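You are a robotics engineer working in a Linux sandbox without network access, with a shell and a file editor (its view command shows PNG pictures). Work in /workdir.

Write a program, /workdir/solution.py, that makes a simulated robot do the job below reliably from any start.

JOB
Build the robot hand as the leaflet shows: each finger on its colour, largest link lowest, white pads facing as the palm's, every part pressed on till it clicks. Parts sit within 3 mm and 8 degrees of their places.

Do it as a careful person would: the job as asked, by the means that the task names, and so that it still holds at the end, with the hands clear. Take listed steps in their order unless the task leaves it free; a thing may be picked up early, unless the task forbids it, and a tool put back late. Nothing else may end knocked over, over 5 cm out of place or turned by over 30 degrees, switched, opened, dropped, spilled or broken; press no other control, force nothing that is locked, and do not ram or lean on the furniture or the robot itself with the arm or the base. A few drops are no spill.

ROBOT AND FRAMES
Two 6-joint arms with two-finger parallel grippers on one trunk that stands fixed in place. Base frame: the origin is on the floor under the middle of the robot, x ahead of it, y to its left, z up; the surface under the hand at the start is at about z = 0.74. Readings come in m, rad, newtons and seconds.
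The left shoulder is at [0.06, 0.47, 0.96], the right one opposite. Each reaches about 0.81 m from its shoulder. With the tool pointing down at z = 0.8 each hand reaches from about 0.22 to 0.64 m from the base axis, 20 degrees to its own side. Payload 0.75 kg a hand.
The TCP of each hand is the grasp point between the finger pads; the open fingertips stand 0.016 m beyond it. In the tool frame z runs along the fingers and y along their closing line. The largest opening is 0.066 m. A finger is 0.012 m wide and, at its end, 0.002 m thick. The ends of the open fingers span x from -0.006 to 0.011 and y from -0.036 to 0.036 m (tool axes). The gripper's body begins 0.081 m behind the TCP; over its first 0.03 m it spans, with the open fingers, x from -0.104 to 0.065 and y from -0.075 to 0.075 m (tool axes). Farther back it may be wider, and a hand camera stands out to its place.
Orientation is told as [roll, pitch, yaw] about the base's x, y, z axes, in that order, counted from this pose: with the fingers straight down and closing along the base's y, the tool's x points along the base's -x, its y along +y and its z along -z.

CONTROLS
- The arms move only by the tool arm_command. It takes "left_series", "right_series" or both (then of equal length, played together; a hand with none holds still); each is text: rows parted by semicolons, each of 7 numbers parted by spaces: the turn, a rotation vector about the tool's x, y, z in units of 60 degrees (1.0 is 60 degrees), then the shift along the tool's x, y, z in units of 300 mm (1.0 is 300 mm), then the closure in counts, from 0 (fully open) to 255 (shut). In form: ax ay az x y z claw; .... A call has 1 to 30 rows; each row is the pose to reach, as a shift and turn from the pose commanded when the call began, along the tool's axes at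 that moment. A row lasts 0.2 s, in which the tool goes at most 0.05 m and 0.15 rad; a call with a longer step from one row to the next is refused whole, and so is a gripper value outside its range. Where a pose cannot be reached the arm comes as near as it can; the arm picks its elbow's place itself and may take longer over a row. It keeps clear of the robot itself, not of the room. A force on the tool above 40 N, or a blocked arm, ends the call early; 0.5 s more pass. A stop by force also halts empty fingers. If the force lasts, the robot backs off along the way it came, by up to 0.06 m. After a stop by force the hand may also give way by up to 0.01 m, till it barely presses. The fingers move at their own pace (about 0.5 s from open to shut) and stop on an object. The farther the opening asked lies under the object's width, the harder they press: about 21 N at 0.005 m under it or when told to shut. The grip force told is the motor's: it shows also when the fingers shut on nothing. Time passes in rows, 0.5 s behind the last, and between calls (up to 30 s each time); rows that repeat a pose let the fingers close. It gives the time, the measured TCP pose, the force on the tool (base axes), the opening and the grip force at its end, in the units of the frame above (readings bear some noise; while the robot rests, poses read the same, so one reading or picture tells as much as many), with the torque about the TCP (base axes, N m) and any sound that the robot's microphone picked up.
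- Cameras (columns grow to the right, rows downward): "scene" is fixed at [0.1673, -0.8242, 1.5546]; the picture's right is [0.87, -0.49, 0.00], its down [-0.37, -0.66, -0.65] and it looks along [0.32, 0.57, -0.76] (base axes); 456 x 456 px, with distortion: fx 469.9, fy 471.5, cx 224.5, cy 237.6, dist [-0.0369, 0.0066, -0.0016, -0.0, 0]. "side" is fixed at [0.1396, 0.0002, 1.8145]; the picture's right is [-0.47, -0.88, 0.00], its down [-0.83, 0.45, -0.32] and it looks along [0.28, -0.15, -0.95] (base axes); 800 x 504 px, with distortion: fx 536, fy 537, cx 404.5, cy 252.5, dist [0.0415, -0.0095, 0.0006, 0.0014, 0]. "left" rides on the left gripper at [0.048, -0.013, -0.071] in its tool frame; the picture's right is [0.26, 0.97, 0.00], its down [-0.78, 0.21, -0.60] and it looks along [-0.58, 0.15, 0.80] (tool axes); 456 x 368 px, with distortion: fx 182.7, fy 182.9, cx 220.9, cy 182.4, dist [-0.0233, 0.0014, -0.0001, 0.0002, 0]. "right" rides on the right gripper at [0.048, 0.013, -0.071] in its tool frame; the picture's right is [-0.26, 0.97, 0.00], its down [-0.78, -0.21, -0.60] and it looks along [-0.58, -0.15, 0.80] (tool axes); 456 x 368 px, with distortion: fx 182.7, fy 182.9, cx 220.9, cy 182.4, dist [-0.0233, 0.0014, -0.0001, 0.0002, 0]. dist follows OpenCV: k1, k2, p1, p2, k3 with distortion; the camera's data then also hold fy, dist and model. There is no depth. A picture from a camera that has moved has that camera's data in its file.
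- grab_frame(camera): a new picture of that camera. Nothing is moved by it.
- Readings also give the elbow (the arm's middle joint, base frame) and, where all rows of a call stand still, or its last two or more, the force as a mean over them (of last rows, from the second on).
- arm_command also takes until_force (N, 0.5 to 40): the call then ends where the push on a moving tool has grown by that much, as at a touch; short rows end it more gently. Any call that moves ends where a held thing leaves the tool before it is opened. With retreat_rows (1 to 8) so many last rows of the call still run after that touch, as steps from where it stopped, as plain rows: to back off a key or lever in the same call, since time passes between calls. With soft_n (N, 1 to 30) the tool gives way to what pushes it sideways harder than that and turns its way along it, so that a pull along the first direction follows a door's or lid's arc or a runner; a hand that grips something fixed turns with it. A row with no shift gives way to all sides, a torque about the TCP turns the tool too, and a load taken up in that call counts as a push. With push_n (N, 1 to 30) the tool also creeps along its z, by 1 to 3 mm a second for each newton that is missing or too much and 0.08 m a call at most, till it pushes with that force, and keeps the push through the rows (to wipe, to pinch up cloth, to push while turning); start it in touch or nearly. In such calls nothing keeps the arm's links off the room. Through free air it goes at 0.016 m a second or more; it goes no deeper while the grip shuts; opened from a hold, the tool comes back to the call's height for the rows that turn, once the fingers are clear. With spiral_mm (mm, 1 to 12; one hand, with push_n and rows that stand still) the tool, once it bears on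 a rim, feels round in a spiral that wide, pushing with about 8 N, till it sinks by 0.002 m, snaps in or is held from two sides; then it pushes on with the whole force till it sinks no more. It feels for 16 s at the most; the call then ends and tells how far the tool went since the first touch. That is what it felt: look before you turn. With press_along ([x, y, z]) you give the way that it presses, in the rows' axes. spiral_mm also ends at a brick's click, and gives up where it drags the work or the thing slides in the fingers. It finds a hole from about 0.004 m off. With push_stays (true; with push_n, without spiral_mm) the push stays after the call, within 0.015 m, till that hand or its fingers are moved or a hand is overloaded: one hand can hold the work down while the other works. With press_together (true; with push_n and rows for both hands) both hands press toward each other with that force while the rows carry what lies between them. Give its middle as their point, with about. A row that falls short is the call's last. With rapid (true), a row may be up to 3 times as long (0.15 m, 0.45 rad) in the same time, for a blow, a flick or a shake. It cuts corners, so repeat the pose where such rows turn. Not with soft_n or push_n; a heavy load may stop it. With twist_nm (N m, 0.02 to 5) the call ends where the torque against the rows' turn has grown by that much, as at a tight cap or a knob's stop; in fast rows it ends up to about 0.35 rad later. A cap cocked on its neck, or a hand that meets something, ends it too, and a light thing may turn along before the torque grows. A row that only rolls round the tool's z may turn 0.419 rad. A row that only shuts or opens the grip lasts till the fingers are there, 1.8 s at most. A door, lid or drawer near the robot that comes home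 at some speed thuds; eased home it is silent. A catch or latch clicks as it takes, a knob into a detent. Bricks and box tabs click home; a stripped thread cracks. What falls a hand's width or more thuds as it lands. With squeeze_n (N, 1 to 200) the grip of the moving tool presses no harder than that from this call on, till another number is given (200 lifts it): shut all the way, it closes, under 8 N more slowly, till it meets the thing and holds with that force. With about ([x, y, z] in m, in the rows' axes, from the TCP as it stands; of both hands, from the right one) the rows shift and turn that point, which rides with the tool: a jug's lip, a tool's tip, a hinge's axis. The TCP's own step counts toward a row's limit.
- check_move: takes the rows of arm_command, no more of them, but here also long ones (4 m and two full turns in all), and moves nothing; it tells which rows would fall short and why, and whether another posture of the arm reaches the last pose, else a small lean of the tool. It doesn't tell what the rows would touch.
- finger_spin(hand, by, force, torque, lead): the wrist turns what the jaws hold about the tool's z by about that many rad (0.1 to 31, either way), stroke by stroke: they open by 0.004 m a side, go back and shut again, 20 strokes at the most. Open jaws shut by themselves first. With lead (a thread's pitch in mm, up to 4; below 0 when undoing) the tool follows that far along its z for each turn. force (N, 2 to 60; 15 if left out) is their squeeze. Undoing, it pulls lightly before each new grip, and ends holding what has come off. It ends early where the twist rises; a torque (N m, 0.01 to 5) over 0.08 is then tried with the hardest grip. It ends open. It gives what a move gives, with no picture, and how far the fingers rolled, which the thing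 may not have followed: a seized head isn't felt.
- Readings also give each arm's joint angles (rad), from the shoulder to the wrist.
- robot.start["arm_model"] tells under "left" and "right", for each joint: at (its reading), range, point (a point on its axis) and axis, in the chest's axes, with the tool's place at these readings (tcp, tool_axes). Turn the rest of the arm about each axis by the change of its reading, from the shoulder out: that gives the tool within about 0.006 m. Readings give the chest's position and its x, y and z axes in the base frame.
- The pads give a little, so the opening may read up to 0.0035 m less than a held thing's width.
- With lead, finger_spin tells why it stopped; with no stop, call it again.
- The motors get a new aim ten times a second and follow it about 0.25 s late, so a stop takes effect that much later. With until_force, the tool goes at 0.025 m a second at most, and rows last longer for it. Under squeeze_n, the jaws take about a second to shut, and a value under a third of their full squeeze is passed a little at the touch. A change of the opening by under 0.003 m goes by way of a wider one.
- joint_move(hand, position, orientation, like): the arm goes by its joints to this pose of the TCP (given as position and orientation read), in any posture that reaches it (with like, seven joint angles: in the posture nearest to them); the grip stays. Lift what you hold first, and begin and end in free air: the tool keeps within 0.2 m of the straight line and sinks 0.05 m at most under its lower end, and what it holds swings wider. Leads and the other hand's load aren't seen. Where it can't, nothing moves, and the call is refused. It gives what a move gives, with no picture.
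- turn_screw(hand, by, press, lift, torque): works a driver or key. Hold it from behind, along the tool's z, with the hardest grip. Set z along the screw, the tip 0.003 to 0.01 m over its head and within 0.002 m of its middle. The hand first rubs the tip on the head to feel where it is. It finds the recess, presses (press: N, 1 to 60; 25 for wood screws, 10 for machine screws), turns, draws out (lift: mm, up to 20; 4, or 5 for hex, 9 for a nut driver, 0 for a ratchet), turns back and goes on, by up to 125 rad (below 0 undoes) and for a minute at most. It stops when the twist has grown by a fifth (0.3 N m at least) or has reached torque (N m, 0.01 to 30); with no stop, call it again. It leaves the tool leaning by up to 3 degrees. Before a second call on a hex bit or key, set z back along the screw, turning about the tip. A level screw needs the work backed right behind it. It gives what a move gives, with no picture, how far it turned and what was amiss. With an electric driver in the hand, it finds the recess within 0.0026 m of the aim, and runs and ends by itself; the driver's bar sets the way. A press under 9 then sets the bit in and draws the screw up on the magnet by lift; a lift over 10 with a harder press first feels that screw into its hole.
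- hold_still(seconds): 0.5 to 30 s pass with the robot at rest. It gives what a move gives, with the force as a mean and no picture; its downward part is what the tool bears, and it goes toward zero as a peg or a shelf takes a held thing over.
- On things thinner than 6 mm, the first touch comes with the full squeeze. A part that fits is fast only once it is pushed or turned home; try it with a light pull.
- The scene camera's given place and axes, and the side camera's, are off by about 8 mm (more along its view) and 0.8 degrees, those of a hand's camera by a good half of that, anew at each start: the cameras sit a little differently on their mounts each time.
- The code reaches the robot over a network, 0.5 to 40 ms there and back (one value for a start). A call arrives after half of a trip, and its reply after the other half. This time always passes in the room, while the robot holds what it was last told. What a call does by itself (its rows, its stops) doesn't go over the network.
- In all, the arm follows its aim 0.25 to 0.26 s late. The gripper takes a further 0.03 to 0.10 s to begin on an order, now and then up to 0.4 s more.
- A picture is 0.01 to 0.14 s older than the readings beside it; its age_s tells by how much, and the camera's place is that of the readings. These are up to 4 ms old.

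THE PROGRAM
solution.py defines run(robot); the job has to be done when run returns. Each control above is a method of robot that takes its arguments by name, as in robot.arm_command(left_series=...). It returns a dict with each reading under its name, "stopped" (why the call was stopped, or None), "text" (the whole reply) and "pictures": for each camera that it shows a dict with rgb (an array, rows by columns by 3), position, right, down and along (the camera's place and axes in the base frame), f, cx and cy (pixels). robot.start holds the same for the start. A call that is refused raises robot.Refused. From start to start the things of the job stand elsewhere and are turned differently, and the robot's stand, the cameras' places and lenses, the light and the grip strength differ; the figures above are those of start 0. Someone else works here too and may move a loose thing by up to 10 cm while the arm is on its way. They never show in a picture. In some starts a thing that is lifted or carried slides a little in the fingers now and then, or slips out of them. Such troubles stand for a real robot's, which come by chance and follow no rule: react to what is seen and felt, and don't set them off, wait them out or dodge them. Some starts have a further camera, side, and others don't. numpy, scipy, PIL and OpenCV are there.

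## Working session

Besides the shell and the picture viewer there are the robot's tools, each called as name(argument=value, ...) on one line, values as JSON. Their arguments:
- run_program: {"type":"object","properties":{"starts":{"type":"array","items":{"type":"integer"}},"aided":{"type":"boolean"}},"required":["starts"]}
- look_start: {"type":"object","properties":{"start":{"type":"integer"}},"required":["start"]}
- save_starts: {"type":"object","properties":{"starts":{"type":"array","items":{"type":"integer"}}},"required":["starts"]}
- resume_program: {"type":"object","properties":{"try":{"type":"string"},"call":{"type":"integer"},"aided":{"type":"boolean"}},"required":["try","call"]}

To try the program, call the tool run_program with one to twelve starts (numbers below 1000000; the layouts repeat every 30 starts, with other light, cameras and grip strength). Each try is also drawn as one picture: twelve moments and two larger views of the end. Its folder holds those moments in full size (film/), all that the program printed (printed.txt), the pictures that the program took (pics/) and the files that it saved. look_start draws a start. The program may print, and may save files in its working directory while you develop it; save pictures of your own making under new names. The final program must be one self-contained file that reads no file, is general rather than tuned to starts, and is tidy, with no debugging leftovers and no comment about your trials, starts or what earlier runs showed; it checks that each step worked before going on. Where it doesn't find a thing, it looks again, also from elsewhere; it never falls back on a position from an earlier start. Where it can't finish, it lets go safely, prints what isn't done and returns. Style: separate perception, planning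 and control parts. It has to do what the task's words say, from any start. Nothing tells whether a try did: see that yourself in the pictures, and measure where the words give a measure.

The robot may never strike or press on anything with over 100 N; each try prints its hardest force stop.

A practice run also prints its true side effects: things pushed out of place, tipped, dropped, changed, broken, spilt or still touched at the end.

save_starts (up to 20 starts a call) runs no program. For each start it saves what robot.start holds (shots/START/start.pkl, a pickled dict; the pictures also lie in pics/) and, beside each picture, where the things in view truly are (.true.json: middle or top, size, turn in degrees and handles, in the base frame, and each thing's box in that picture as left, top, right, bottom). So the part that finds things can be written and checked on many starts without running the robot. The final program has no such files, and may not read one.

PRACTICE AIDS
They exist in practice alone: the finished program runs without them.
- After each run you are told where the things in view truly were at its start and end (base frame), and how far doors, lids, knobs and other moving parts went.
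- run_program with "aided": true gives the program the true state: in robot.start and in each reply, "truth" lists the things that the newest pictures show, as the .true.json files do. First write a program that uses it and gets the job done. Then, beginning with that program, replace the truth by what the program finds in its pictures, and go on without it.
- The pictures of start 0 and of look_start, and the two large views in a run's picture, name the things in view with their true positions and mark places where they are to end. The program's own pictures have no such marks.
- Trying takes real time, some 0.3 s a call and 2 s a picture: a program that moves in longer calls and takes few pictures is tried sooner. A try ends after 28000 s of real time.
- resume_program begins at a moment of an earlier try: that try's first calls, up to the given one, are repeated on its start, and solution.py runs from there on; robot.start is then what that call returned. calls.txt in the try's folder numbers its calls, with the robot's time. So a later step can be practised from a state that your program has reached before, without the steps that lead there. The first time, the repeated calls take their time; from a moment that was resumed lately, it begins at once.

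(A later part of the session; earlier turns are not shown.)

```bash
cd /workdir && wc -l src/*.py && cat src/10_geometry.py src/20_models.py
```

```text
  144 src/10_geometry.py
  178 src/20_models.py
  439 src/30_perception.py
   83 src/35_bench.py
  348 src/40_planning.py
  135 src/50_control.py
  319 src/60_job.py
   46 src/90_debug.py
 1692 total
"""Builds the robot hand of the leaflet: knuckles, long links, short links and fingertips, pressed onto the palm.

The file has these parts: geometry, models, perception, planning, control and the job itself.
Poses are 4 x 4 matrices in the base frame, in metres and radians; only the model drawings are in millimetres.
"""
import collections
import dataclasses
import functools
import itertools
from dataclasses import dataclass, field

import cv2
import numpy as np
from scipy.optimize import least_squares
from scipy.spatial import ConvexHull, KDTree
from scipy.spatial.transform import Rotation

# ======================================================================================================================
# Geometry
# ======================================================================================================================

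X, Y, Z = np.eye(3)
DEGREE = np.pi / 180


def frame(position=(0, 0, 0), rotation=None):
    pose = np.eye(4)
    pose[:3, 3] = position
    if rotation is not None:
        pose[:3, :3] = rotation
    return pose


def turned(vector):
    return cv2.Rodrigues(np.asarray(vector, float))[0]


def turn_of(rotation):
    return Rotation.from_matrix(rotation).as_rotvec()


def inverse(pose):
    return frame(-pose[:3, :3].T @ pose[:3, 3], pose[:3, :3].T)


def apply(pose, points):
    return np.asarray(points) @ pose[:3, :3].T + pose[:3, 3]


def raised(pose, height):
    return frame(Z * height) @ pose


def length(vector):
    return np.linalg.norm(vector, axis=-1)


def unit(vector):
    return vector / length(vector)[..., None]


def heading(vector):
    return np.arctan2(vector[1], vector[0])


def box(xs, ys, zs):
    return np.array(list(itertools.product(xs, ys, zs))) / 1000


def lathe(profile, sides):
    """Corners of a solid of revolution about z, from (radius, height) pairs."""
    angles = (np.arange(sides) + 0.5) * 2 * np.pi / sides
    grow = 2 / (1 + np.cos(np.pi / sides))
    return np.array([(grow * r * np.cos(a), grow * r * np.sin(a), z) for r, z in profile for a in angles]) / 1000


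class Shape:
    """A union of convex solids, each given as (corners, stuff)."""

    def __init__(self, solids):
        planes, first, edges, faces = [], [], [], []
        for corners, _ in solids:
            hull = ConvexHull(corners)
            normals = hull.equations[:, :3]
            kept, face = np.unique((normals @ normals.T > 1 - 1e-7).argmax(1), return_inverse=True)
            first.append(len(planes))
            planes.extend(hull.equations[kept])
            for i, triangle in enumerate(hull.simplices):
                for j, other in enumerate(hull.neighbors[i]):
                    if face[i] < face[other]:
                        edges.append(corners[np.delete(triangle, j)])
                        faces.append((first[-1] + face[i], first[-1] + face[other]))
        self.planes, self.first, self.edges, self.faces = map(np.array, (planes, first, edges, faces))
        self.stuff = np.array([stuff for _, stuff in solids])
        self.corners = np.vstack([corners for corners, _ in solids])
        self.centre = (self.corners.min(0) + self.corners.max(0)) / 2
        self.radius = length(self.corners - self.centre).max()

    def cast(self, pose, eye, rays):
        """Distance to, and stuff of, the first surface on each unit ray from the eye."""
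        distance, stuff = np.full(len(rays), np.inf), np.zeros(len(rays), int)
        centre = apply(pose, self.centre) - eye
        near = np.nonzero((rays @ centre) ** 2 >= centre @ centre - self.radius ** 2)[0]
        if len(near):
            height = self.planes[:, :3] @ apply(inverse(pose), eye) + self.planes[:, 3]
            slope = (self.planes[:, :3] @ pose[:3, :3].T) @ rays[near].T + 1e-12
            crossing = -height[:, None] / slope
            enter = np.maximum.reduceat(np.where(slope < 0, crossing, -np.inf), self.first)
            leave = np.minimum.reduceat(np.where(slope > 0, crossing, np.inf), self.first)
            enter[(enter >= leave) | (enter <= 0)] = np.inf
            distance[near] = enter.min(0)
            stuff[near] = np.where(np.isfinite(distance[near]), self.stuff[enter.argmin(0)], 0)
        return distance, stuff

    def clearance(self, points):
        """How far, at least, each point (in the shape's own frame) lies outside the shape."""
        return np.maximum.reduceat(self.planes[:, :3] @ points.T + self.planes[:, 3:], self.first).min(0)

    def normals(self, points):
        """The outward normals at points on the surface."""
        return self.planes[np.abs(self.planes[:, :3] @ points.T + self.planes[:, 3:]).argmin(0), :3]

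    def cloud(self):
        """Points that stand for the surface in clearance checks: along the edges and over the faces."""
        step = np.clip(self.radius / 20, 0.004, 0.025)
        along = [np.linspace(a, b, int(length(b - a) / step) + 2) for a, b in self.edges]
        grid = np.stack(np.meshgrid(*[np.arange(a + step / 2, b, step)
                                      for a, b in zip(self.corners.min(0), self.corners.max(0))]), -1).reshape(-1, 3)
        points = np.vstack(along + [grid[np.abs(self.clearance(grid) + step / 2) <= step / 2]])
        points = points[self.clearance(points) > -step]
        return points[np.unique(np.round(points / step * 1.5), axis=0, return_index=True)[1]]


def cast(bodies, eye, rays):
    """Like Shape.cast, for a list of bodies: (shape, pose) pairs."""
    distance, stuff = np.full(len(rays), np.inf), np.zeros(len(rays), int)
    for shape, pose in bodies:
        its_distance, its_stuff = shape.cast(pose, eye, rays)
        nearer = its_distance < distance
        distance[nearer], stuff[nearer] = its_distance[nearer], its_stuff[nearer]
    return distance, stuff


# ======================================================================================================================
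# Models: what the parts, the palm, the leaflet and the gripper look like
# ======================================================================================================================

NOTHING, RED, GREEN, BLUE, YELLOW, DARK, WHITE, METAL, UNKNOWN = range(9)
COLOURS = {RED: "red", GREEN: "green", BLUE: "blue", YELLOW: "yellow"}
TABLE = 0.74
PEG = 0.011


@dataclass(frozen=True)
class Kind:
    """A kind of part. Its frame lies in the middle of its foot: z up, the pad on -y, the motor on +y."""
    name: str
    width: float
    depth: float
    height: float
    pad: tuple = None       # width, lower edge, upper edge
    disc: tuple = None      # radius, height
    motor: tuple = None     # width, lower edge, upper edge
    peg: tuple = None       # width and depth, or the diameter


KNUCKLE = Kind("knuckle", 35, 30, 46, (24, 6, 40), (9.3, 33), (28.5, 11, 43), (14, 9))
LONG_LINK = Kind("long link", 28, 25, 36, (17.5, 5, 31), (7.7, 25), (21.5, 11, 33), (13, 9))
SHORT_LINK = Kind("short link", 24, 22, 25, (14, 5, 20), (6.5, 13.5), None, (9.5,))
FINGERTIP = Kind("fingertip", 24, 24, 30)
LINKS = (KNUCKLE, LONG_LINK, SHORT_LINK)
LAYERS = LINKS + (FINGERTIP,)

# The palm's frame lies on the table under the green socket, with x along the row and the pad on -y.
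SOCKETS = {RED: (-52, 95), GREEN: (0, 95), BLUE: (52, 95), YELLOW: (107.7, 52.5)}

# The ways in which a part can rest on the table: upright first, then on its sides.
RESTS = (np.eye(3), turned(Y * np.pi / 2), turned(-Y * np.pi / 2), turned(X * np.pi / 2), turned(-X * np.pi / 2))

# The table top's corners in the palm's frame.
TABLE_FROM, TABLE_TO = np.array([-0.58, -0.22]), np.array([0.62, 0.5])

LEAFLET_WIDTH, LEAFLET_LENGTH, LEAFLET_LEAN = 0.423, 0.305, 28 * DEGREE


def about(width):
    return -width / 2, width / 2


@functools.cache
def part_shape(kind, colour):
    if kind is FINGERTIP:
        radius = kind.width / 2
        dome = [(radius * np.cos(a), kind.height - radius + radius * np.sin(a))
                for a in np.radians([0, 22, 45, 66, 84])]
        return Shape([(lathe([(radius, 0)] + dome, 16), WHITE)])
    back, top = kind.depth / 2, kind.height
    ends = top - 1, top + PEG * 1000
    peg = box(*map(about, kind.peg), ends) if len(kind.peg) == 2 else lathe([(kind.peg[0] / 2, z) for z in ends], 8)
    solids = [(box(about(kind.width), about(kind.depth), (0, top)), colour),
              (box(about(kind.pad[0]), (-back - 2, -back + 1), kind.pad[1:]), WHITE), (peg, METAL)]
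    for radius, width, sides, stuff in ((kind.disc[0], 0.4, 12, DARK), (kind.disc[0] * 0.47, 0.6, 6, METAL)):
        disc = lathe([(radius, x) for x in about(kind.width + width)], sides)[:, [2, 0, 1]]
        solids.append((disc + Z * kind.disc[1] / 1000, stuff))
    if kind.motor:
        solids.append((box(about(kind.motor[0]), (back - 1, back + 7), kind.motor[1:]), DARK))
    return Shape(solids)


@functools.cache
def palm_shape():
    solids = [(box(about(144.2), about(39.7), (28.5, 95)), DARK),
              (box((71, 126.4), about(36.1), (32.2, 52.5)), DARK),
              (box(about(100.3), (-22.3, -19), (35.4, 73.4)), WHITE),
              (box(about(146), about(98), (0, 4)), METAL),
              (lathe([(28, 3), (28, 30)], 8), METAL)]
    for colour, (x, z) in SOCKETS.items():
        front = -18.05 if colour == YELLOW else -19.85
        solids += [(box((x - 14.2, x + 14.2), about(28.4), (z - 1, z + 0.2)), colour),
                   (box((x - 13.2, x + 13.2), (front - 0.2, front + 1), (z - 15.5, z - 5.7)), colour),
                   (box((x - 7, x + 7), about(9), (z - 1, z + PEG * 1000)), METAL)]
    return Shape(solids)


@functools.cache
def leaflet_shape():
    """The leaning board with the room under it. Its frame lies in the middle of its foot, with x to its back."""
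    back, top = LEAFLET_LENGTH * np.sin(LEAFLET_LEAN), LEAFLET_LENGTH * np.cos(LEAFLET_LEAN)
    corners = [(x, y, z) for y in about(LEAFLET_WIDTH) for x, z in ((0, 0), (back, top), (back + 0.03, 0))]
    return Shape([(np.array(corners), UNKNOWN)])


def jaw_solids(gap, stuff):
    """Each jaw is a wedge on a block, drawn as cuts: z, range of x, inner and outer distance from the gap."""
    wedge = ((16.5, (-1.8, 8), (0, 1.7)), (-30, (-18.5, 17.2), (4.5, 22.1)))
    block = ((-29, (-19, 17.5), (4, 23)), (-50, (-26, 31), (6, 36)), (-70, (-33, 31), (8, 36)))
    return [(np.array([(x, side * (gap * 500 + y), z) for z, xs, ys in cuts for x in xs for y in ys]) / 1000, made_of)
            for side in (-1, 1) for cuts, made_of in ((wedge, stuff), (block, UNKNOWN))]


@functools.cache
def jaws_shape(gap_mm, stuff=UNKNOWN):
    return Shape(jaw_solids(gap_mm / 1000, stuff))


@functools.cache
def gripper_shape(gap_mm):
    """The jaws with the camera and the gripper's body."""
    return Shape(jaw_solids(gap_mm / 1000, UNKNOWN) + [(box((33, 65), about(60), (-85, -60)), UNKNOWN),
                                                       (box((-104, 65), about(150), (-150, -81)), UNKNOWN),
                                                       (box((-50, 50), about(100), (-240, -150)), UNKNOWN)])


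@functools.cache
def trunk_shape():
    """The robot's platform and the arms' pedestals, in the base frame."""
    pedestal = lathe([(108, 740), (108, 1000)], 12)
    return Shape([(box((0, 135), about(1200), (740, 880)), UNKNOWN)]
                 + [(pedestal + (0.06, y, 0), UNKNOWN) for y in (-0.47, 0.47)])


@functools.cache
def unseen_shape():
    """The room in which things may stand, as long as the bench has not been seen; in the base frame."""
    return Shape([(box((140, 480), about(1600), (860, 870)), UNKNOWN), (box((480, 900), about(1600), (860, 1010)), UNKNOWN)])


def nominal_eye(side):
    """The hand camera's pose in the tool frame, as drawn."""
    s = 1 if side == "right" else -1
    axes = [[-s * 0.256, -0.7758, -0.5768], [0.9667, -s * 0.2055, -s * 0.1527], [0, -0.5966, 0.8025]]
    return frame((0.048, s * 0.0127, -0.0707), Rotation.from_matrix(axes).as_matrix())


def resting(kind, rotation, place):
    """The pose of a part that rests on the table, turned like this, with its centre over this place."""
    shape = part_shape(kind, RED)
    origin = np.asarray(place)[:2] - (rotation @ shape.centre)[:2]
    return frame((*origin, TABLE - (shape.corners @ rotation[2]).min()), rotation)


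def seat_of(palm, colour, kind):
    """Where a part belongs."""
    x, z = SOCKETS[colour]
    below = sum(lower.height for lower in LAYERS[:LAYERS.index(kind)])
    return palm @ frame((x / 1000, 0, (z + below) / 1000))


@dataclass(eq=False)
class Part:
    """A part as it was last seen."""
    kind: Kind
    colour: int
    pose: np.ndarray
    weight: float = 0.0     # how good the best look at it was
    votes: np.ndarray = field(default_factory=lambda: np.zeros(4))      # evidence for its four quarter turns

    @property
    def shape(self):
        return part_shape(self.kind, self.colour)

    @property
    def body(self):
        return self.shape, self.pose

    @property
    def centre(self):
        return apply(self.pose, self.shape.centre)

    @property
    def cloud(self):
        return apply(self.pose, self.shape.cloud)

    @property
    def upright(self):
        return self.pose[2, 2] > 0.9

    def __str__(self):
        return self.kind.name if self.kind is FINGERTIP else f"{COLOURS[self.colour]} {self.kind.name}"
```

```bash
cd /workdir && cat src/30_perception.py src/35_bench.py
```

```text
# ======================================================================================================================
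# Perception
# ======================================================================================================================

CHROMA = np.array([[1, -0.5, -0.5], [-0.5, 1, -0.5], [-0.5, -0.5, 1], [0.5, 0.5, -1]], np.float32)


def camera_of(picture):
    axes = np.column_stack([picture["right"], picture["down"], picture["along"]])
    return frame(picture["position"], Rotation.from_matrix(axes).as_matrix())


class View:
    """A white-balanced picture with its camera. Signal 0 is the brightness, signals 1 to 4 are the colours."""

    def __init__(self, picture, camera):
        self.camera = camera
        self.focal = np.array([picture["f"], picture.get("fy", picture["f"])])
        self.middle = np.array([picture["cx"], picture["cy"]])
        self.distortion = np.array(picture.get("dist", np.zeros(5)), float)
        image = picture["rgb"].astype(np.float32)
        plain = image[::3, ::3].reshape(-1, 3)
        plain = plain[(plain.min(1) > 45) & (plain.max(1) < 245)]
        image /= np.median(plain / plain.mean(1, keepdims=True), 0) * np.median(plain.mean(1))
        chroma = image @ CHROMA.T
        self.image, self.size = image, np.array(image.shape[1::-1])
        self.signals = [image.mean(2)] + [np.ascontiguousarray(chroma[..., i]) for i in range(4)]
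        strength = np.clip((chroma.max(2) / np.maximum(image.max(2), 0.25) - 0.22) / 0.2, 0, 1)
        self.shares = {colour: strength * (chroma.argmax(2) == colour - 1) for colour in COLOURS}
        self.shares[DARK] = (1 - strength) * np.clip((0.62 - self.signals[0]) / 0.25, 0, 1)
        self.shares[WHITE] = 1 - strength - self.shares[DARK]

    @property
    def eye(self):
        return self.camera[:3, 3]

    def project(self, points):
        """Pixels of points in the base frame; points behind or far beside the camera land outside the picture."""
        local = (points - self.eye) @ self.camera[:3, :3]
        depth = np.maximum(local[..., 2], np.maximum(length(local[..., :2]) / 2.2, 1e-9))
        x, y = local[..., 0] / depth, local[..., 1] / depth
        k1, k2, p1, p2, k3 = self.distortion
        r = x * x + y * y
        gain = 1 + r * (k1 + r * (k2 + r * k3))
        bent = [x * gain + 2 * p1 * x * y + p2 * (r + 2 * x * x), y * gain + p1 * (r + 2 * y * y) + 2 * p2 * x * y]
        return np.stack(bent, -1) * self.focal + self.middle

    def rays(self, pixels):
        matrix = np.array([[self.focal[0], 0, self.middle[0]], [0, self.focal[1], self.middle[1]], [0, 0, 1]])
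        flat = cv2.undistortPoints(np.asarray(pixels, float).reshape(-1, 1, 2), matrix, self.distortion).reshape(-1, 2)
        return unit(np.column_stack([flat, np.ones(len(flat))])) @ self.camera[:3, :3].T

    def inside(self, pixels, margin=1):
        return ((pixels >= margin) & (pixels <= self.size - 1 - margin)).all(-1)

    def at_height(self, rays, height):
        return self.eye + rays * ((height - self.eye[2]) / np.minimum(rays[..., 2:], -0.05))

    def open_mask(self, bodies):
        """1 where none of these bodies can hide a part on the table."""
        columns, rows = np.meshgrid(*[np.arange(1.5, n, 4) for n in self.size])
        rays = self.rays(np.dstack([columns, rows]))
        distance, stuff = cast(bodies, self.eye, rays)
        hides = (stuff == UNKNOWN) | (self.eye[2] + rays[:, 2] * np.minimum(distance, 9) > TABLE + 0.02) & (stuff > 0)
        mask = cv2.resize(1 - hides.reshape(rows.shape).astype(np.float32), None, fx=4, fy=4)
        return (mask[:self.size[1], :self.size[0]] > 0.9).astype(np.float32)


def sample(image, pixels, mode=cv2.INTER_LINEAR):
    """The image at a two-dimensional array of pixels; 0 outside."""
    return cv2.remap(image, pixels.astype(np.float32), None, mode)


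# ---- Fitting a model to the edges in a picture -----------------------------------------------------------------------

def outline(view, shape, pose):
    """Points about 2.5 pixels apart on the silhouette and sharp edges of a body, with the edges' directions."""
    front = shape.planes[:, :3] @ apply(inverse(pose), view.eye) + shape.planes[:, 3] > 0
    one, other = front[shape.faces].T
    sharp = shape.planes[shape.faces, :3].prod(1).sum(1) < 0.3
    edges = apply(pose, shape.edges[(one != other) | (one & other & sharp)])
    ends = view.project(edges)
    counts = np.clip(np.round(length(ends[:, 0] - ends[:, 1]) / 2.5), 1, 60).astype(int)
    edge = np.repeat(np.arange(len(edges)), counts)
    share = (np.arange(len(edge)) - np.repeat(np.cumsum(counts) - counts, counts) + 0.5) / counts[edge]
    direction = edges[edge, 1] - edges[edge, 0]
    return edges[edge, 0] + direction * share[:, None], direction


def expected_steps(stuff):
    """From the stuff met across each edge (six probes): the signal that steps there, the step's sign, and its worth."""
    before, after = stuff[:, 2], stuff[:, 3]
    signal, sign, worth = np.zeros(len(stuff), int), np.zeros(len(stuff)), np.zeros(len(stuff))
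    coloured = [(side >= RED) & (side <= YELLOW) for side in (before, after)]
    is_before, is_after = stuff == before[:, None], stuff == after[:, None]
    even_before, even_after = is_before[:, :3].all(1), is_after[:, 3:].all(1)
    grey = even_before & even_after & ~coloured[0] & ~coloured[1] & (before != after)
    worth[grey] = 0.6
    sign[grey] = ((before == DARK) * 1.0 - (after == DARK))[grey]
    fold = is_before.all(1) & coloured[0]
    signal[fold], worth[fold] = before[fold], 0.3
    ends = coloured[0] & even_before & ~is_before[:, 3:].any(1)
    signal[ends], sign[ends], worth[ends] = before[ends], -1, 1
    begins = coloured[1] & even_after & ~is_after[:, :3].any(1)
    signal[begins], sign[begins], worth[begins] = after[begins], 1, 1
    worth[((stuff == METAL) | (stuff == UNKNOWN)).any(1)] = 0
    return signal, sign, worth


def match_edges(view, bodies, others, reach):
    """Searches across the bodies' visible edges. Gives points, normals, offsets in pixels, worths and firmness."""
    points, directions = (np.vstack(part) for part in zip(*[outline(view, *body) for body in bodies]))
    seen = view.inside(view.project(points), 4)
    sight = points[seen] - view.eye
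    seen[seen] = cast(bodies + others, view.eye, unit(sight))[0] > length(sight) - 3e-4
    if seen.sum() < 8:
        return None
    points, pixels = points[seen], view.project(points[seen])
    along = unit(view.project(points + directions[seen] * 1e-3) - pixels + 1e-15)
    normals = along[:, ::-1] * (-1, 1)
    probes = pixels[:, None] + normals[:, None] * np.array([-2.4, -1.4, -0.3, 0.3, 1.4, 2.4])[:, None]
    signal, sign, worth = expected_steps(cast(bodies + others, view.eye, view.rays(probes))[1].reshape(-1, 6))
    steps = np.arange(-reach - 1.5, reach + 1.51, 0.5)
    lines = pixels[:, None] + normals[:, None] * steps[:, None]
    profile = np.zeros(lines.shape[:2])
    for i in np.unique(signal):
        its = signal == i
        for beside in (-0.8, 0, 0.8):
            profile[its] += sample(view.signals[i], lines[its] + along[its, None] * beside, cv2.INTER_CUBIC) / 3
    slope = profile[:, 4:] + profile[:, 3:-1] - profile[:, 1:-3] - profile[:, :-4]
    slope = np.where(sign[:, None] == 0, np.abs(slope), slope * sign[:, None])
    left, mid, right, steps = slope[:, :-2], slope[:, 1:-1], slope[:, 2:], steps[3:-3]
    peaks = mid * (mid >= left) * (mid > right)
    best = np.arange(len(points)), (peaks * np.exp(-0.5 * (steps / reach) ** 2)).argmax(1)
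    bend = np.minimum(left[best] - 2 * mid[best] + right[best], -1e-9)
    offsets = steps[best[1]] + 0.25 * np.clip((left[best] - right[best]) / bend, -1, 1)
    return points, normals, offsets, worth, np.clip((peaks[best] - 0.03) / 0.1, 0, 1)


def fit(view, bodies, others, shift, turn, reach, axes=np.eye(3), pivot=None):
    """Moves the bodies as one till their edges meet the picture's; the other bodies only hide them.

    shift and turn tell how far off they may be along and about the axes, reach how many pixels that makes.
    Gives the motion, and the share of the visible edges that are met.
    """
    pivot = apply(bodies[0][1], bodies[0][0].centre) if pivot is None else pivot
    both = np.kron(np.eye(2), axes)
    prior = both @ np.diag(np.concatenate([shift * np.ones(3), turn * np.ones(3)]) ** -2.0) @ both.T
    state, motion, share = np.zeros(6), np.eye(4), 0.0
    for reach in [r for r in (16, 12, 9, 6, 4, 3) if r <= reach] + [2, 2]:
        matches = match_edges(view, [(shape, motion @ pose) for shape, pose in bodies], others, reach)
        if matches is None:
            return np.eye(4), 0.0
        points, normals, offsets, worth, firmness = matches
        pixels = view.project(points)
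        gain = np.column_stack([((view.project(points + 1e-6 * e) - pixels) * normals).sum(1) / 1e-6 for e in np.eye(3)])
        jacobian = np.column_stack([gain, np.cross(points - pivot - state[:3], gain)])
        step = np.zeros(6)
        for scale in reach / np.array([2, 3, 5, 5]):
            weights = worth * firmness / (1 + ((offsets - jacobian @ step) / scale) ** 2) ** 2 / (2 * scale) ** 2
            step = np.linalg.solve(jacobian.T @ (jacobian * weights[:, None]) + prior,
                                   jacobian.T @ (weights * offsets) - prior @ state)
        state += step
        motion = frame(pivot + state[:3], turned(state[3:])) @ frame(-pivot)
        share = (worth * firmness * (np.abs(offsets - jacobian @ step) < 1)).sum() / max(worth.sum(), 8)
    return motion, share


def best_fit(view, bodies, others, guesses, enough, **spread):
    """Fits from one guess (a motion) after the other till one is good enough. Gives the best."""
    best = np.eye(4), -1.0
    for guess in guesses:
        motion, share = fit(view, [(shape, guess @ pose) for shape, pose in bodies], others, **spread)
        if share > best[1]:
            best = motion @ guess, share
        if share >= enough:
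            break
    return best


def find_eye(picture, side, gap):
    """The hand camera's true pose in the tool frame, from the jaws in its picture, and how well they were met."""
    view = View(picture, nominal_eye(side))
    guesses = [frame(0.004 * d) for d in (0 * X, X, -X, Y, -Y)]
    motion, share = best_fit(view, [(jaws_shape(round(gap * 1000, 1), DARK), np.eye(4))], [], guesses, 1.0,
                             shift=0.005, turn=0.004, reach=12)
    return inverse(motion) @ view.camera, share


# ---- The palm and the leaflet ----------------------------------------------------------------------------------------

def socket_rows(view):
    """Pixels of four spots that lie like the palm's red, green, blue and yellow patches, the likeliest first."""
    patches = np.array(list(SOCKETS.values())) / 1000
    spots = []
    for colour, height in zip(SOCKETS, patches[:, 1]):
        _, _, sizes, pixels = cv2.connectedComponentsWithStats((view.shares[colour] > 0.5).astype(np.uint8))
        pixels = pixels[1:][sizes[1:, cv2.CC_STAT_AREA] > 25]
        if not len(pixels):
            return []
        spots.append(list(zip(pixels, view.at_height(view.rays(pixels), TABLE + height)[:, :2])))
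    rows = []
    for red, green, blue in itertools.product(*spots[:3]):
        span = (blue[1] - red[1]) / (patches[2, 0] - patches[0, 0])
        bend = length((red[1] + blue[1]) / 2 - green[1])
        if 0.7 < length(span) < 1.4 and bend < 0.012:
            yellow = min(spots[3], key=lambda spot: length(green[1] + span * patches[3, 0] - spot[1]))
            miss = length(green[1] + span * patches[3, 0] - yellow[1])
            if miss < 0.035:
                pose = frame((*green[1], TABLE), turned(Z * heading(span)))
                rows.append((bend + miss / 3, pose, np.array([red[0], green[0], blue[0], yellow[0]])))
    return [row[1:] for row in sorted(rows, key=lambda row: row[0])]


def find_palm(view, jaws):
    """The bare palm's pose as this camera has it, be the camera some degrees off; or None."""
    patches = np.array([(x, 0, z) for x, z in SOCKETS.values()]) / 1000
    best, best_share = None, 0.55
    for guess, pixels in socket_rows(view)[:4]:
        def posed(x):
            return guess @ frame(x[:3], turned(x[3:]))

        def misses(x):
            return np.concatenate([(view.project(apply(posed(x), patches)) - pixels).ravel() / 2, x[3:5] / 0.05])

        pose = posed(least_squares(misses, np.zeros(6)).x)
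        motion, share = fit(view, [(palm_shape(), pose)], [jaws], shift=0.015, turn=0.08, reach=9)
        if share > best_share:
            best, best_share = motion @ pose, share
    return best


def find_leaflet(views, palm):
    """The leaflet's pose, by its white rim against the table, from (view, open mask) pairs; or None."""
    half, up = LEAFLET_WIDTH / 2, np.array([np.sin(LEAFLET_LEAN), 0, np.cos(LEAFLET_LEAN)])
    foot, flank = np.linspace(-half + 0.01, half - 0.01, 16)[:, None] * Y, np.linspace(0.01, 0.15, 6)[:, None] * up
    rim = np.vstack([foot, flank + half * Y, flank - half * Y])
    inward = np.vstack([np.tile(up, (len(foot), 1)), np.tile(-Y, (len(flank), 1)), np.tile(Y, (len(flank), 1))])
    images = [(view, view.signals[0] * mask) for view, mask in views]

    def contrast(places, turn, width):
        pairs = np.vstack([rim + inward * width, rim - inward * width]) @ turned(Z * turn).T
        total = np.zeros(len(places))
        for view, image in images:
            inner, outer = np.split(sample(image, view.project(places[:, None] + pairs)), 2, axis=1)
            step = np.clip((inner - outer) / (outer + 1e-6), -0.1, 0.25)
            total += (step * (outer > 0.6) * (inner > 0.3)).sum(1)
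        return total

    place, turn, score = palm[:3, 3] + 0.25 * X, 0.0, 0.0
    for width, xs, ys, turns in ((0.014, 0.18, 0.45, 0.45), (0.007, 0.02, 0.03, 0.06), (0.004, 0.008, 0.012, 0.025)):
        places = np.mgrid[-xs:xs:width, -ys:ys:1.5 * width, 0:1].reshape(3, -1).T + place
        scores = [(contrast(places, a, width), a) for a in turn + np.arange(-turns, turns + 1e-6, width * 4)]
        score, turn = max(scores, key=lambda pair: pair[0].max())
        place = places[score.argmax()]
    return frame(place, turned(Z * turn)) if score.max() > 4 else None


# ---- Loose parts -----------------------------------------------------------------------------------------------------

CELL, TEMPLATE_CELLS, SHIFT_CELLS = 0.002, 19, 7
TURN_STEPS, SLOPE_STEP, RANGE_STEP = 24, 7.5 * DEGREE, 0.35
SIGHT_HEIGHT, SIGHT_RANGE = 0.02, 0.56
PAINTS = {RED: (1.03, 0.35, 0.3), GREEN: (0.28, 0.74, 0.35), BLUE: (0.33, 0.57, 1.08), YELLOW: (1.27, 1.03, 0.22)}
# Paint and grey of each stuff, on a flank and on top; the table's grey is 1.
SHADES = {RED: ((0.53, 0.07), (0.9, 0.12)), DARK: ((0.02, 0.27), (0.04, 0.36)), WHITE: ((0, 0.74), (0.05, 1.0)),
          METAL: ((0.22, 0.45), (0, 1.3))}


def window(eye, point, cells):
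    """A square of points round this one, four to a cell, that faces the eye and stands upright in its sight."""
    along = unit(point - eye)
    across = unit(np.cross(along, Z) - 1e-9 * Y)
    steps = (np.arange(4 * cells + 2) - 2 * cells - 0.5) * CELL / 2
    return point + steps[None, :, None] * across + steps[:, None, None] * np.cross(along, across)


def to_cells(image):
    return cv2.resize(image.astype(np.float32), None, fx=0.5, fy=0.5, interpolation=cv2.INTER_AREA)


def drawn(kind, pose, eye, points):
    """How a part would look in a window. For each point: paint, grey less the table's, and nearness to the part."""
    shape, rays = part_shape(kind, RED), unit(points - eye).reshape(-1, 3)
    centre = apply(pose, shape.centre)
    depth, stuff = shape.cast(pose, eye, rays)
    look = np.zeros((len(rays), 3), np.float32)
    if centre[2] < TABLE + 0.035:
        ground = eye + rays * (TABLE - eye[2]) / np.minimum(rays[:, 2:], -0.05)
        look[:, 1] = -0.38 * np.exp(-(length((ground - centre)[:, :2]) / (kind.width / 1000)) ** 2)
    hit = stuff > 0
    surface = eye + rays[hit] * depth[hit, None]
    up = shape.normals(apply(inverse(pose), surface)) @ pose[2, :3]
    if kind is FINGERTIP:
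        look[hit, 1] = 0.4 * up + 24 * (surface[:, 2] - centre[2]) - 0.24
    else:
        flank, top = np.array([SHADES.get(made_of, SHADES[RED]) for made_of in range(UNKNOWN)])[stuff[hit]].swapaxes(0, 1)
        look[hit, :2] = flank + up[:, None] * (top - flank) - (0, 1)
    look[hit, 2] = 1
    look = look.reshape(points.shape)
    look[..., 2] = cv2.dilate(look[..., 2], cv2.getStructuringElement(cv2.MORPH_ELLIPSE, (19, 19)))
    return cv2.GaussianBlur(look, (0, 0), 4 * length(centre - eye))


def seen(view, mask, colour, points):
    """What the picture has in a window. For each point: paint, grey less the table's, and how much it counts."""
    pixels = view.project(points).astype(np.float32)
    image, weight = sample(view.image, pixels, cv2.INTER_CUBIC), sample(mask, pixels)
    foreign = sum(sample(view.shares[other], pixels) for other in COLOURS if other != colour)
    plain = weight * sample(view.shares[WHITE], pixels) > 0.8
    image /= np.percentile(image[plain].mean(1), 65) if plain.sum() > 200 else 1
    if colour == WHITE:
        return np.dstack([0.6 * foreign, (image.mean(2) - 1) * (1 - foreign), weight])
    amounts = image @ np.linalg.pinv([PAINTS[colour], np.ones(3)]) - (0, 1)
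    return np.dstack([amounts * (1 - foreign[..., None]), weight * (1 - 0.7 * foreign)])


def explained(evidence, look):
    """By how much a look brings down the squared error of the evidence."""
    return (evidence[..., 2:] * look[..., :2] * (2 * evidence[..., :2] - look[..., :2])).sum()


def likeness(evidence, look):
    """How alike evidence and look are round the part, a slope of the light apart: 1 at best."""
    root = np.sqrt(evidence[..., 2] * look[..., 2]).reshape(-1, 1)
    slopes = np.column_stack([np.ones(len(root)), np.indices(look.shape[:2]).reshape(2, -1).T]) * root
    both = np.dstack([evidence[..., :2], look[..., :2]]).reshape(-1, 4) * root
    found, due = np.split(both - slopes @ np.linalg.lstsq(slopes, both, rcond=None)[0], 2, axis=1)
    spread = max(np.sqrt((found ** 2).sum() * (due ** 2).sum()), 0.7 * (due ** 2).sum(), 1e-9)
    return (found * due).sum() / spread * np.sqrt((root ** 2).sum() / look[..., 2].sum())


@functools.cache
def templates(kind, rest, slope_step, range_step):
    """A resting part as drawn for each turn step, seen along x and downward at this slope and range."""
    along = np.sin(slope_step * SLOPE_STEP) * X - np.cos(slope_step * SLOPE_STEP) * Z
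    point = Z * (TABLE + SIGHT_HEIGHT)
    eye = point - along * np.exp(range_step * RANGE_STEP)
    looks = []
    for step in range(1 if kind is FINGERTIP and rest == 0 else TURN_STEPS):
        rotation = turned(Z * step * 2 * np.pi / TURN_STEPS) @ RESTS[rest]
        height = apply(resting(kind, rotation, point), part_shape(kind, RED).centre)[2]
        pose = resting(kind, rotation, point + along * (height - point[2]) / along[2])
        looks.append(to_cells(drawn(kind, pose, eye, window(eye, point, TEMPLATE_CELLS))))
    return np.array(looks, np.float16).reshape(len(looks), -1, 3)


def seeds(view, mask):
    """Places on the table where a colour, or a white spot, stands out, as (colour, point) pairs."""
    cell = 0.004
    steps = np.arange(-SIGHT_RANGE, SIGHT_RANGE, cell, dtype=np.float32)
    points = np.dstack([*np.meshgrid(steps + view.eye[0], steps + view.eye[1]),
                        np.full((len(steps),) * 2, TABLE + SIGHT_HEIGHT)])
    pixels, sight = view.project(points).astype(np.float32), points - view.eye
    distance = length(sight)
    usable = (sample(mask, pixels) > 0.9) & (distance < SIGHT_RANGE) & (sight[..., 2] < -0.4 * distance)

    def blurred(image, width):
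        return cv2.GaussianBlur(image, (0, 0), width / cell)

    maps = {colour: blurred(sample(view.shares[colour] * mask, pixels), 0.009) - 0.15 for colour in COLOURS}
    light = sample(view.signals[0], pixels)
    grey = usable * sample(view.shares[WHITE], pixels) + 1e-6
    around = blurred(light * grey, 0.018) / blurred(grey, 0.018)
    maps[WHITE] = blurred(grey * (light / (around + 1e-6) - 1), 0.005) - 0.06
    return [(colour, point) for colour, peaks in maps.items()
            for point in points[usable & (peaks > 0) & (peaks == cv2.dilate(peaks, np.ones((5, 5))))]]


def recognise(view, mask, colour, point, rests):
    """The part that best explains the picture near the point, and how much it explains."""
    cells = to_cells(seen(view, mask, colour, window(view.eye, point, TEMPLATE_CELLS + SHIFT_CELLS)))
    size = 2 * TEMPLATE_CELLS + 1
    shifted = np.lib.stride_tricks.sliding_window_view(cells, (size, size), (0, 1))
    shifted = np.moveaxis(shifted, 2, 0).reshape(3, -1, size * size)
    paint, grey = shifted[:2] * shifted[2]
    sight = point - view.eye
    slope, distance = round(np.arccos(-unit(sight)[2]) / SLOPE_STEP), round(np.log(length(sight)) / RANGE_STEP)
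    found = []
    for kind in [FINGERTIP] if colour == WHITE else LINKS:
        for rest in rests[:2 if kind is FINGERTIP else None]:
            looks = templates(kind, rest, slope, distance).astype(np.float32)
            its_paint, its_grey = looks[..., :2].T.copy()
            gains = 2 * (paint @ its_paint + grey @ its_grey) - shifted[2] @ (its_paint ** 2 + its_grey ** 2)
            shift, step = np.unravel_index(gains.argmax(), gains.shape)
            found.append((gains.max(), kind, rest, shift, step, looks[step], gains.max(0)))
    gain, kind, rest, shift, step, look, by_turn = max(found, key=lambda match: match[0])
    rotation = turned(Z * (heading(sight) + step * 2 * np.pi / TURN_STEPS)) @ RESTS[rest]
    height = apply(resting(kind, rotation, point), part_shape(kind, RED).centre)[2]
    aim = to_cells(window(view.eye, point, SHIFT_CELLS)).reshape(-1, 3)[shift]
    part = Part(kind, colour, resting(kind, rotation, view.at_height(unit(aim - view.eye), height)))
    part.weight = likeness(*[cells.reshape(size, size, 3) for cells in (shifted[:, shift].T, look)])
    if kind is not FINGERTIP and rest == 0:
        part.votes = np.roll(by_turn, 1 - step).reshape(4, -1)[:, :3].max(1) - gain
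    return gain, part


def free_share(view, mask, part):
    return sample(mask, view.project(apply(part.pose, part.shape.corners))[None]).mean()


def find_parts(view, mask, places, lying_within):
    """The loose parts that the view shows at these seeds. Their weights tell how good a look it gives of them."""
    matches = [recognise(view, mask, colour, point, range(5 if length(point - view.eye) < lying_within else 1))
               for colour, point in places]
    parts = []
    for _, part in sorted(matches, key=lambda match: -match[0]):
        if part.weight > 0.68 and all(length((part.centre - other.centre)[:2]) > 0.022 for other in parts):
            parts.append(part)
    for part in parts:
        part.weight = part.weight ** 4 * (0.1 + free_share(view, mask, part) ** 6) / length(part.centre - view.eye) ** 2
        part.votes *= min(part.weight / 20, 1)
    return parts


def quarter_turned(pose, quarters):
    return pose @ frame(rotation=turned(Z * quarters * np.pi / 2))


def examine(view, mask, part, others, turns, guesses=(np.eye(4),), **spread):
    """Fits a part from near by in each of these quarter turns, and takes the one that all looks so far speak for.

    Gives the share of its edges that are met.
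    """
    points = window(view.eye, part.centre, TEMPLATE_CELLS)
    evidence = seen(view, mask, part.colour, points)
    fits, gains = {}, np.full(4, -np.inf)
    for quarters in turns:
        pose = quarter_turned(part.pose, quarters)
        motion, share = best_fit(view, [(part.shape, pose)], others, guesses, 0.7, **spread)
        fits[quarters] = motion @ pose, share
        gains[quarters] = explained(evidence, drawn(part.kind, motion @ pose, view.eye, points)) / 4
    note("examine", str(part), part.votes, gains - gains.max(), [round(f[1], 2) for f in fits.values()])
    part.votes = part.votes + np.maximum(gains - gains.max(), -20) * (len(turns) > 1)
    best = max(turns, key=lambda quarters: part.votes[quarters])
    part.pose, part.votes = fits[best][0], np.roll(part.votes - part.votes[best], -best)
    return fits[best][1]


# ---- What is known of the bench --------------------------------------------------------------------------------------

class Bench:
    """The palm, the leaflet, and the parts: those that are loose and those that are seated."""

    def __init__(self, palm, leaflet):
        self.palm, self.leaflet = palm, leaflet
        self.loose, self.seated = [], []
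        self.tumbled = False
        cells = np.mgrid[TABLE_FROM[0] + 0.06:TABLE_TO[0] - 0.05:0.05, TABLE_FROM[1] + 0.03:0.3:0.05, 0.02:1]
        self.cells = apply(palm, cells.reshape(3, -1).T)
        self.sighted = np.zeros(len(self.cells), bool)

    @property
    def assembly(self):
        return [(palm_shape(), self.palm)] + [part.body for part in self.seated]

    @property
    def fixtures(self):
        return self.assembly + ([] if self.leaflet is None else [(leaflet_shape(), self.leaflet)])

    def bodies(self, but=None):
        return self.fixtures + [part.body for part in self.loose if part is not but]

    def on_table(self, points, margin=0.0):
        local = apply(inverse(self.palm), points)[..., :2]
        return ((local > TABLE_FROM + margin) & (local < TABLE_TO - margin)).all(-1)

    def candidates(self, kind, colour):
        """The loose parts that could go on this seat, the best seen first."""
        parts = [part for part in self.loose if part.kind is kind and part.colour in (colour, WHITE)]
        return sorted(parts, key=lambda part: -part.weight)[:len(self.open_seats(kind)) if kind is FINGERTIP else 1]

    def open_seats(self, kind):
        """The colours of the fingers that still lack this kind of part, in the order in which they are built."""
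        taken = [seat_of(self.palm, colour, kind) for colour in (YELLOW, BLUE, GREEN, RED)]
        return [colour for colour, seat in zip((YELLOW, BLUE, GREEN, RED), taken)
                if all(length((part.pose - seat)[:3, 3]) > 0.015 for part in self.seated)]

    def complete(self, weight):
        """Whether every part that is still needed has been seen at least this well."""
        return all(sum(part.weight > weight for part in self.candidates(kind, colour))
                   >= (len(self.open_seats(kind)) if kind is FINGERTIP else 1)
                   for kind in LAYERS for colour in self.open_seats(kind))

    def observe(self, view, hand):
        """Brings the loose parts up to date with a view; hand is the bodies at the camera. Gives the open mask."""
        mask = view.open_mask(hand + self.fixtures)
        places = [(colour, point) for colour, point in seeds(view, mask) if self.on_table(point)]
        found = find_parts(view, mask, places, 0.36 if self.tumbled else 0.2)
        for known in list(self.loose):
            sight = known.centre - view.eye
            in_front = cast([part.body for part in found], view.eye, unit(sight)[None])[0][0] < length(sight) - 0.03
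            if (length(sight) < 0.33 and free_share(view, mask, known) > 0.95 and not in_front
                    and all(length((part.centre - known.centre)[:2]) > 0.025 for part in found)):
                note("gone", str(known), known.centre, known.weight)
                self.loose.remove(known)
        for part in found:
            self.merge(part, 0.018 + 0.03 * length(part.centre - view.eye))
        self.sighted |= (sample(mask, view.project(self.cells)[None])[0] > 0.9) & (length(self.cells - view.eye) < 0.42)
        return mask

    def merge(self, part, reach):
        def apart(other):
            return length((part.centre - other.centre)[:2]) - 0.01 * (str(other) == str(part))

        known = min(self.loose, key=apart, default=None)
        if known is None or apart(known) > reach:
            self.loose.append(part)
            return
        better = part.weight > min(0.8 * known.weight, 12)
        if str(known) == str(part) and known.upright and part.upright:
            turn = heading(part.pose[:3, 0] @ known.pose[:3, :3]) / (np.pi / 2)
            if abs(turn - round(turn)) < 0.28 and apart(known) < 0.008:
                votes = known.votes + np.roll(part.votes, round(turn))
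                pose = quarter_turned(part.pose, -round(turn)) if better else known.pose
                best = votes.argmax()
                part.pose, part.votes = quarter_turned(pose, best), np.roll(votes - votes[best], -best)
                part.weight, better = part.weight if better else known.weight, True
        if better:
            vars(known).update(vars(part))
```

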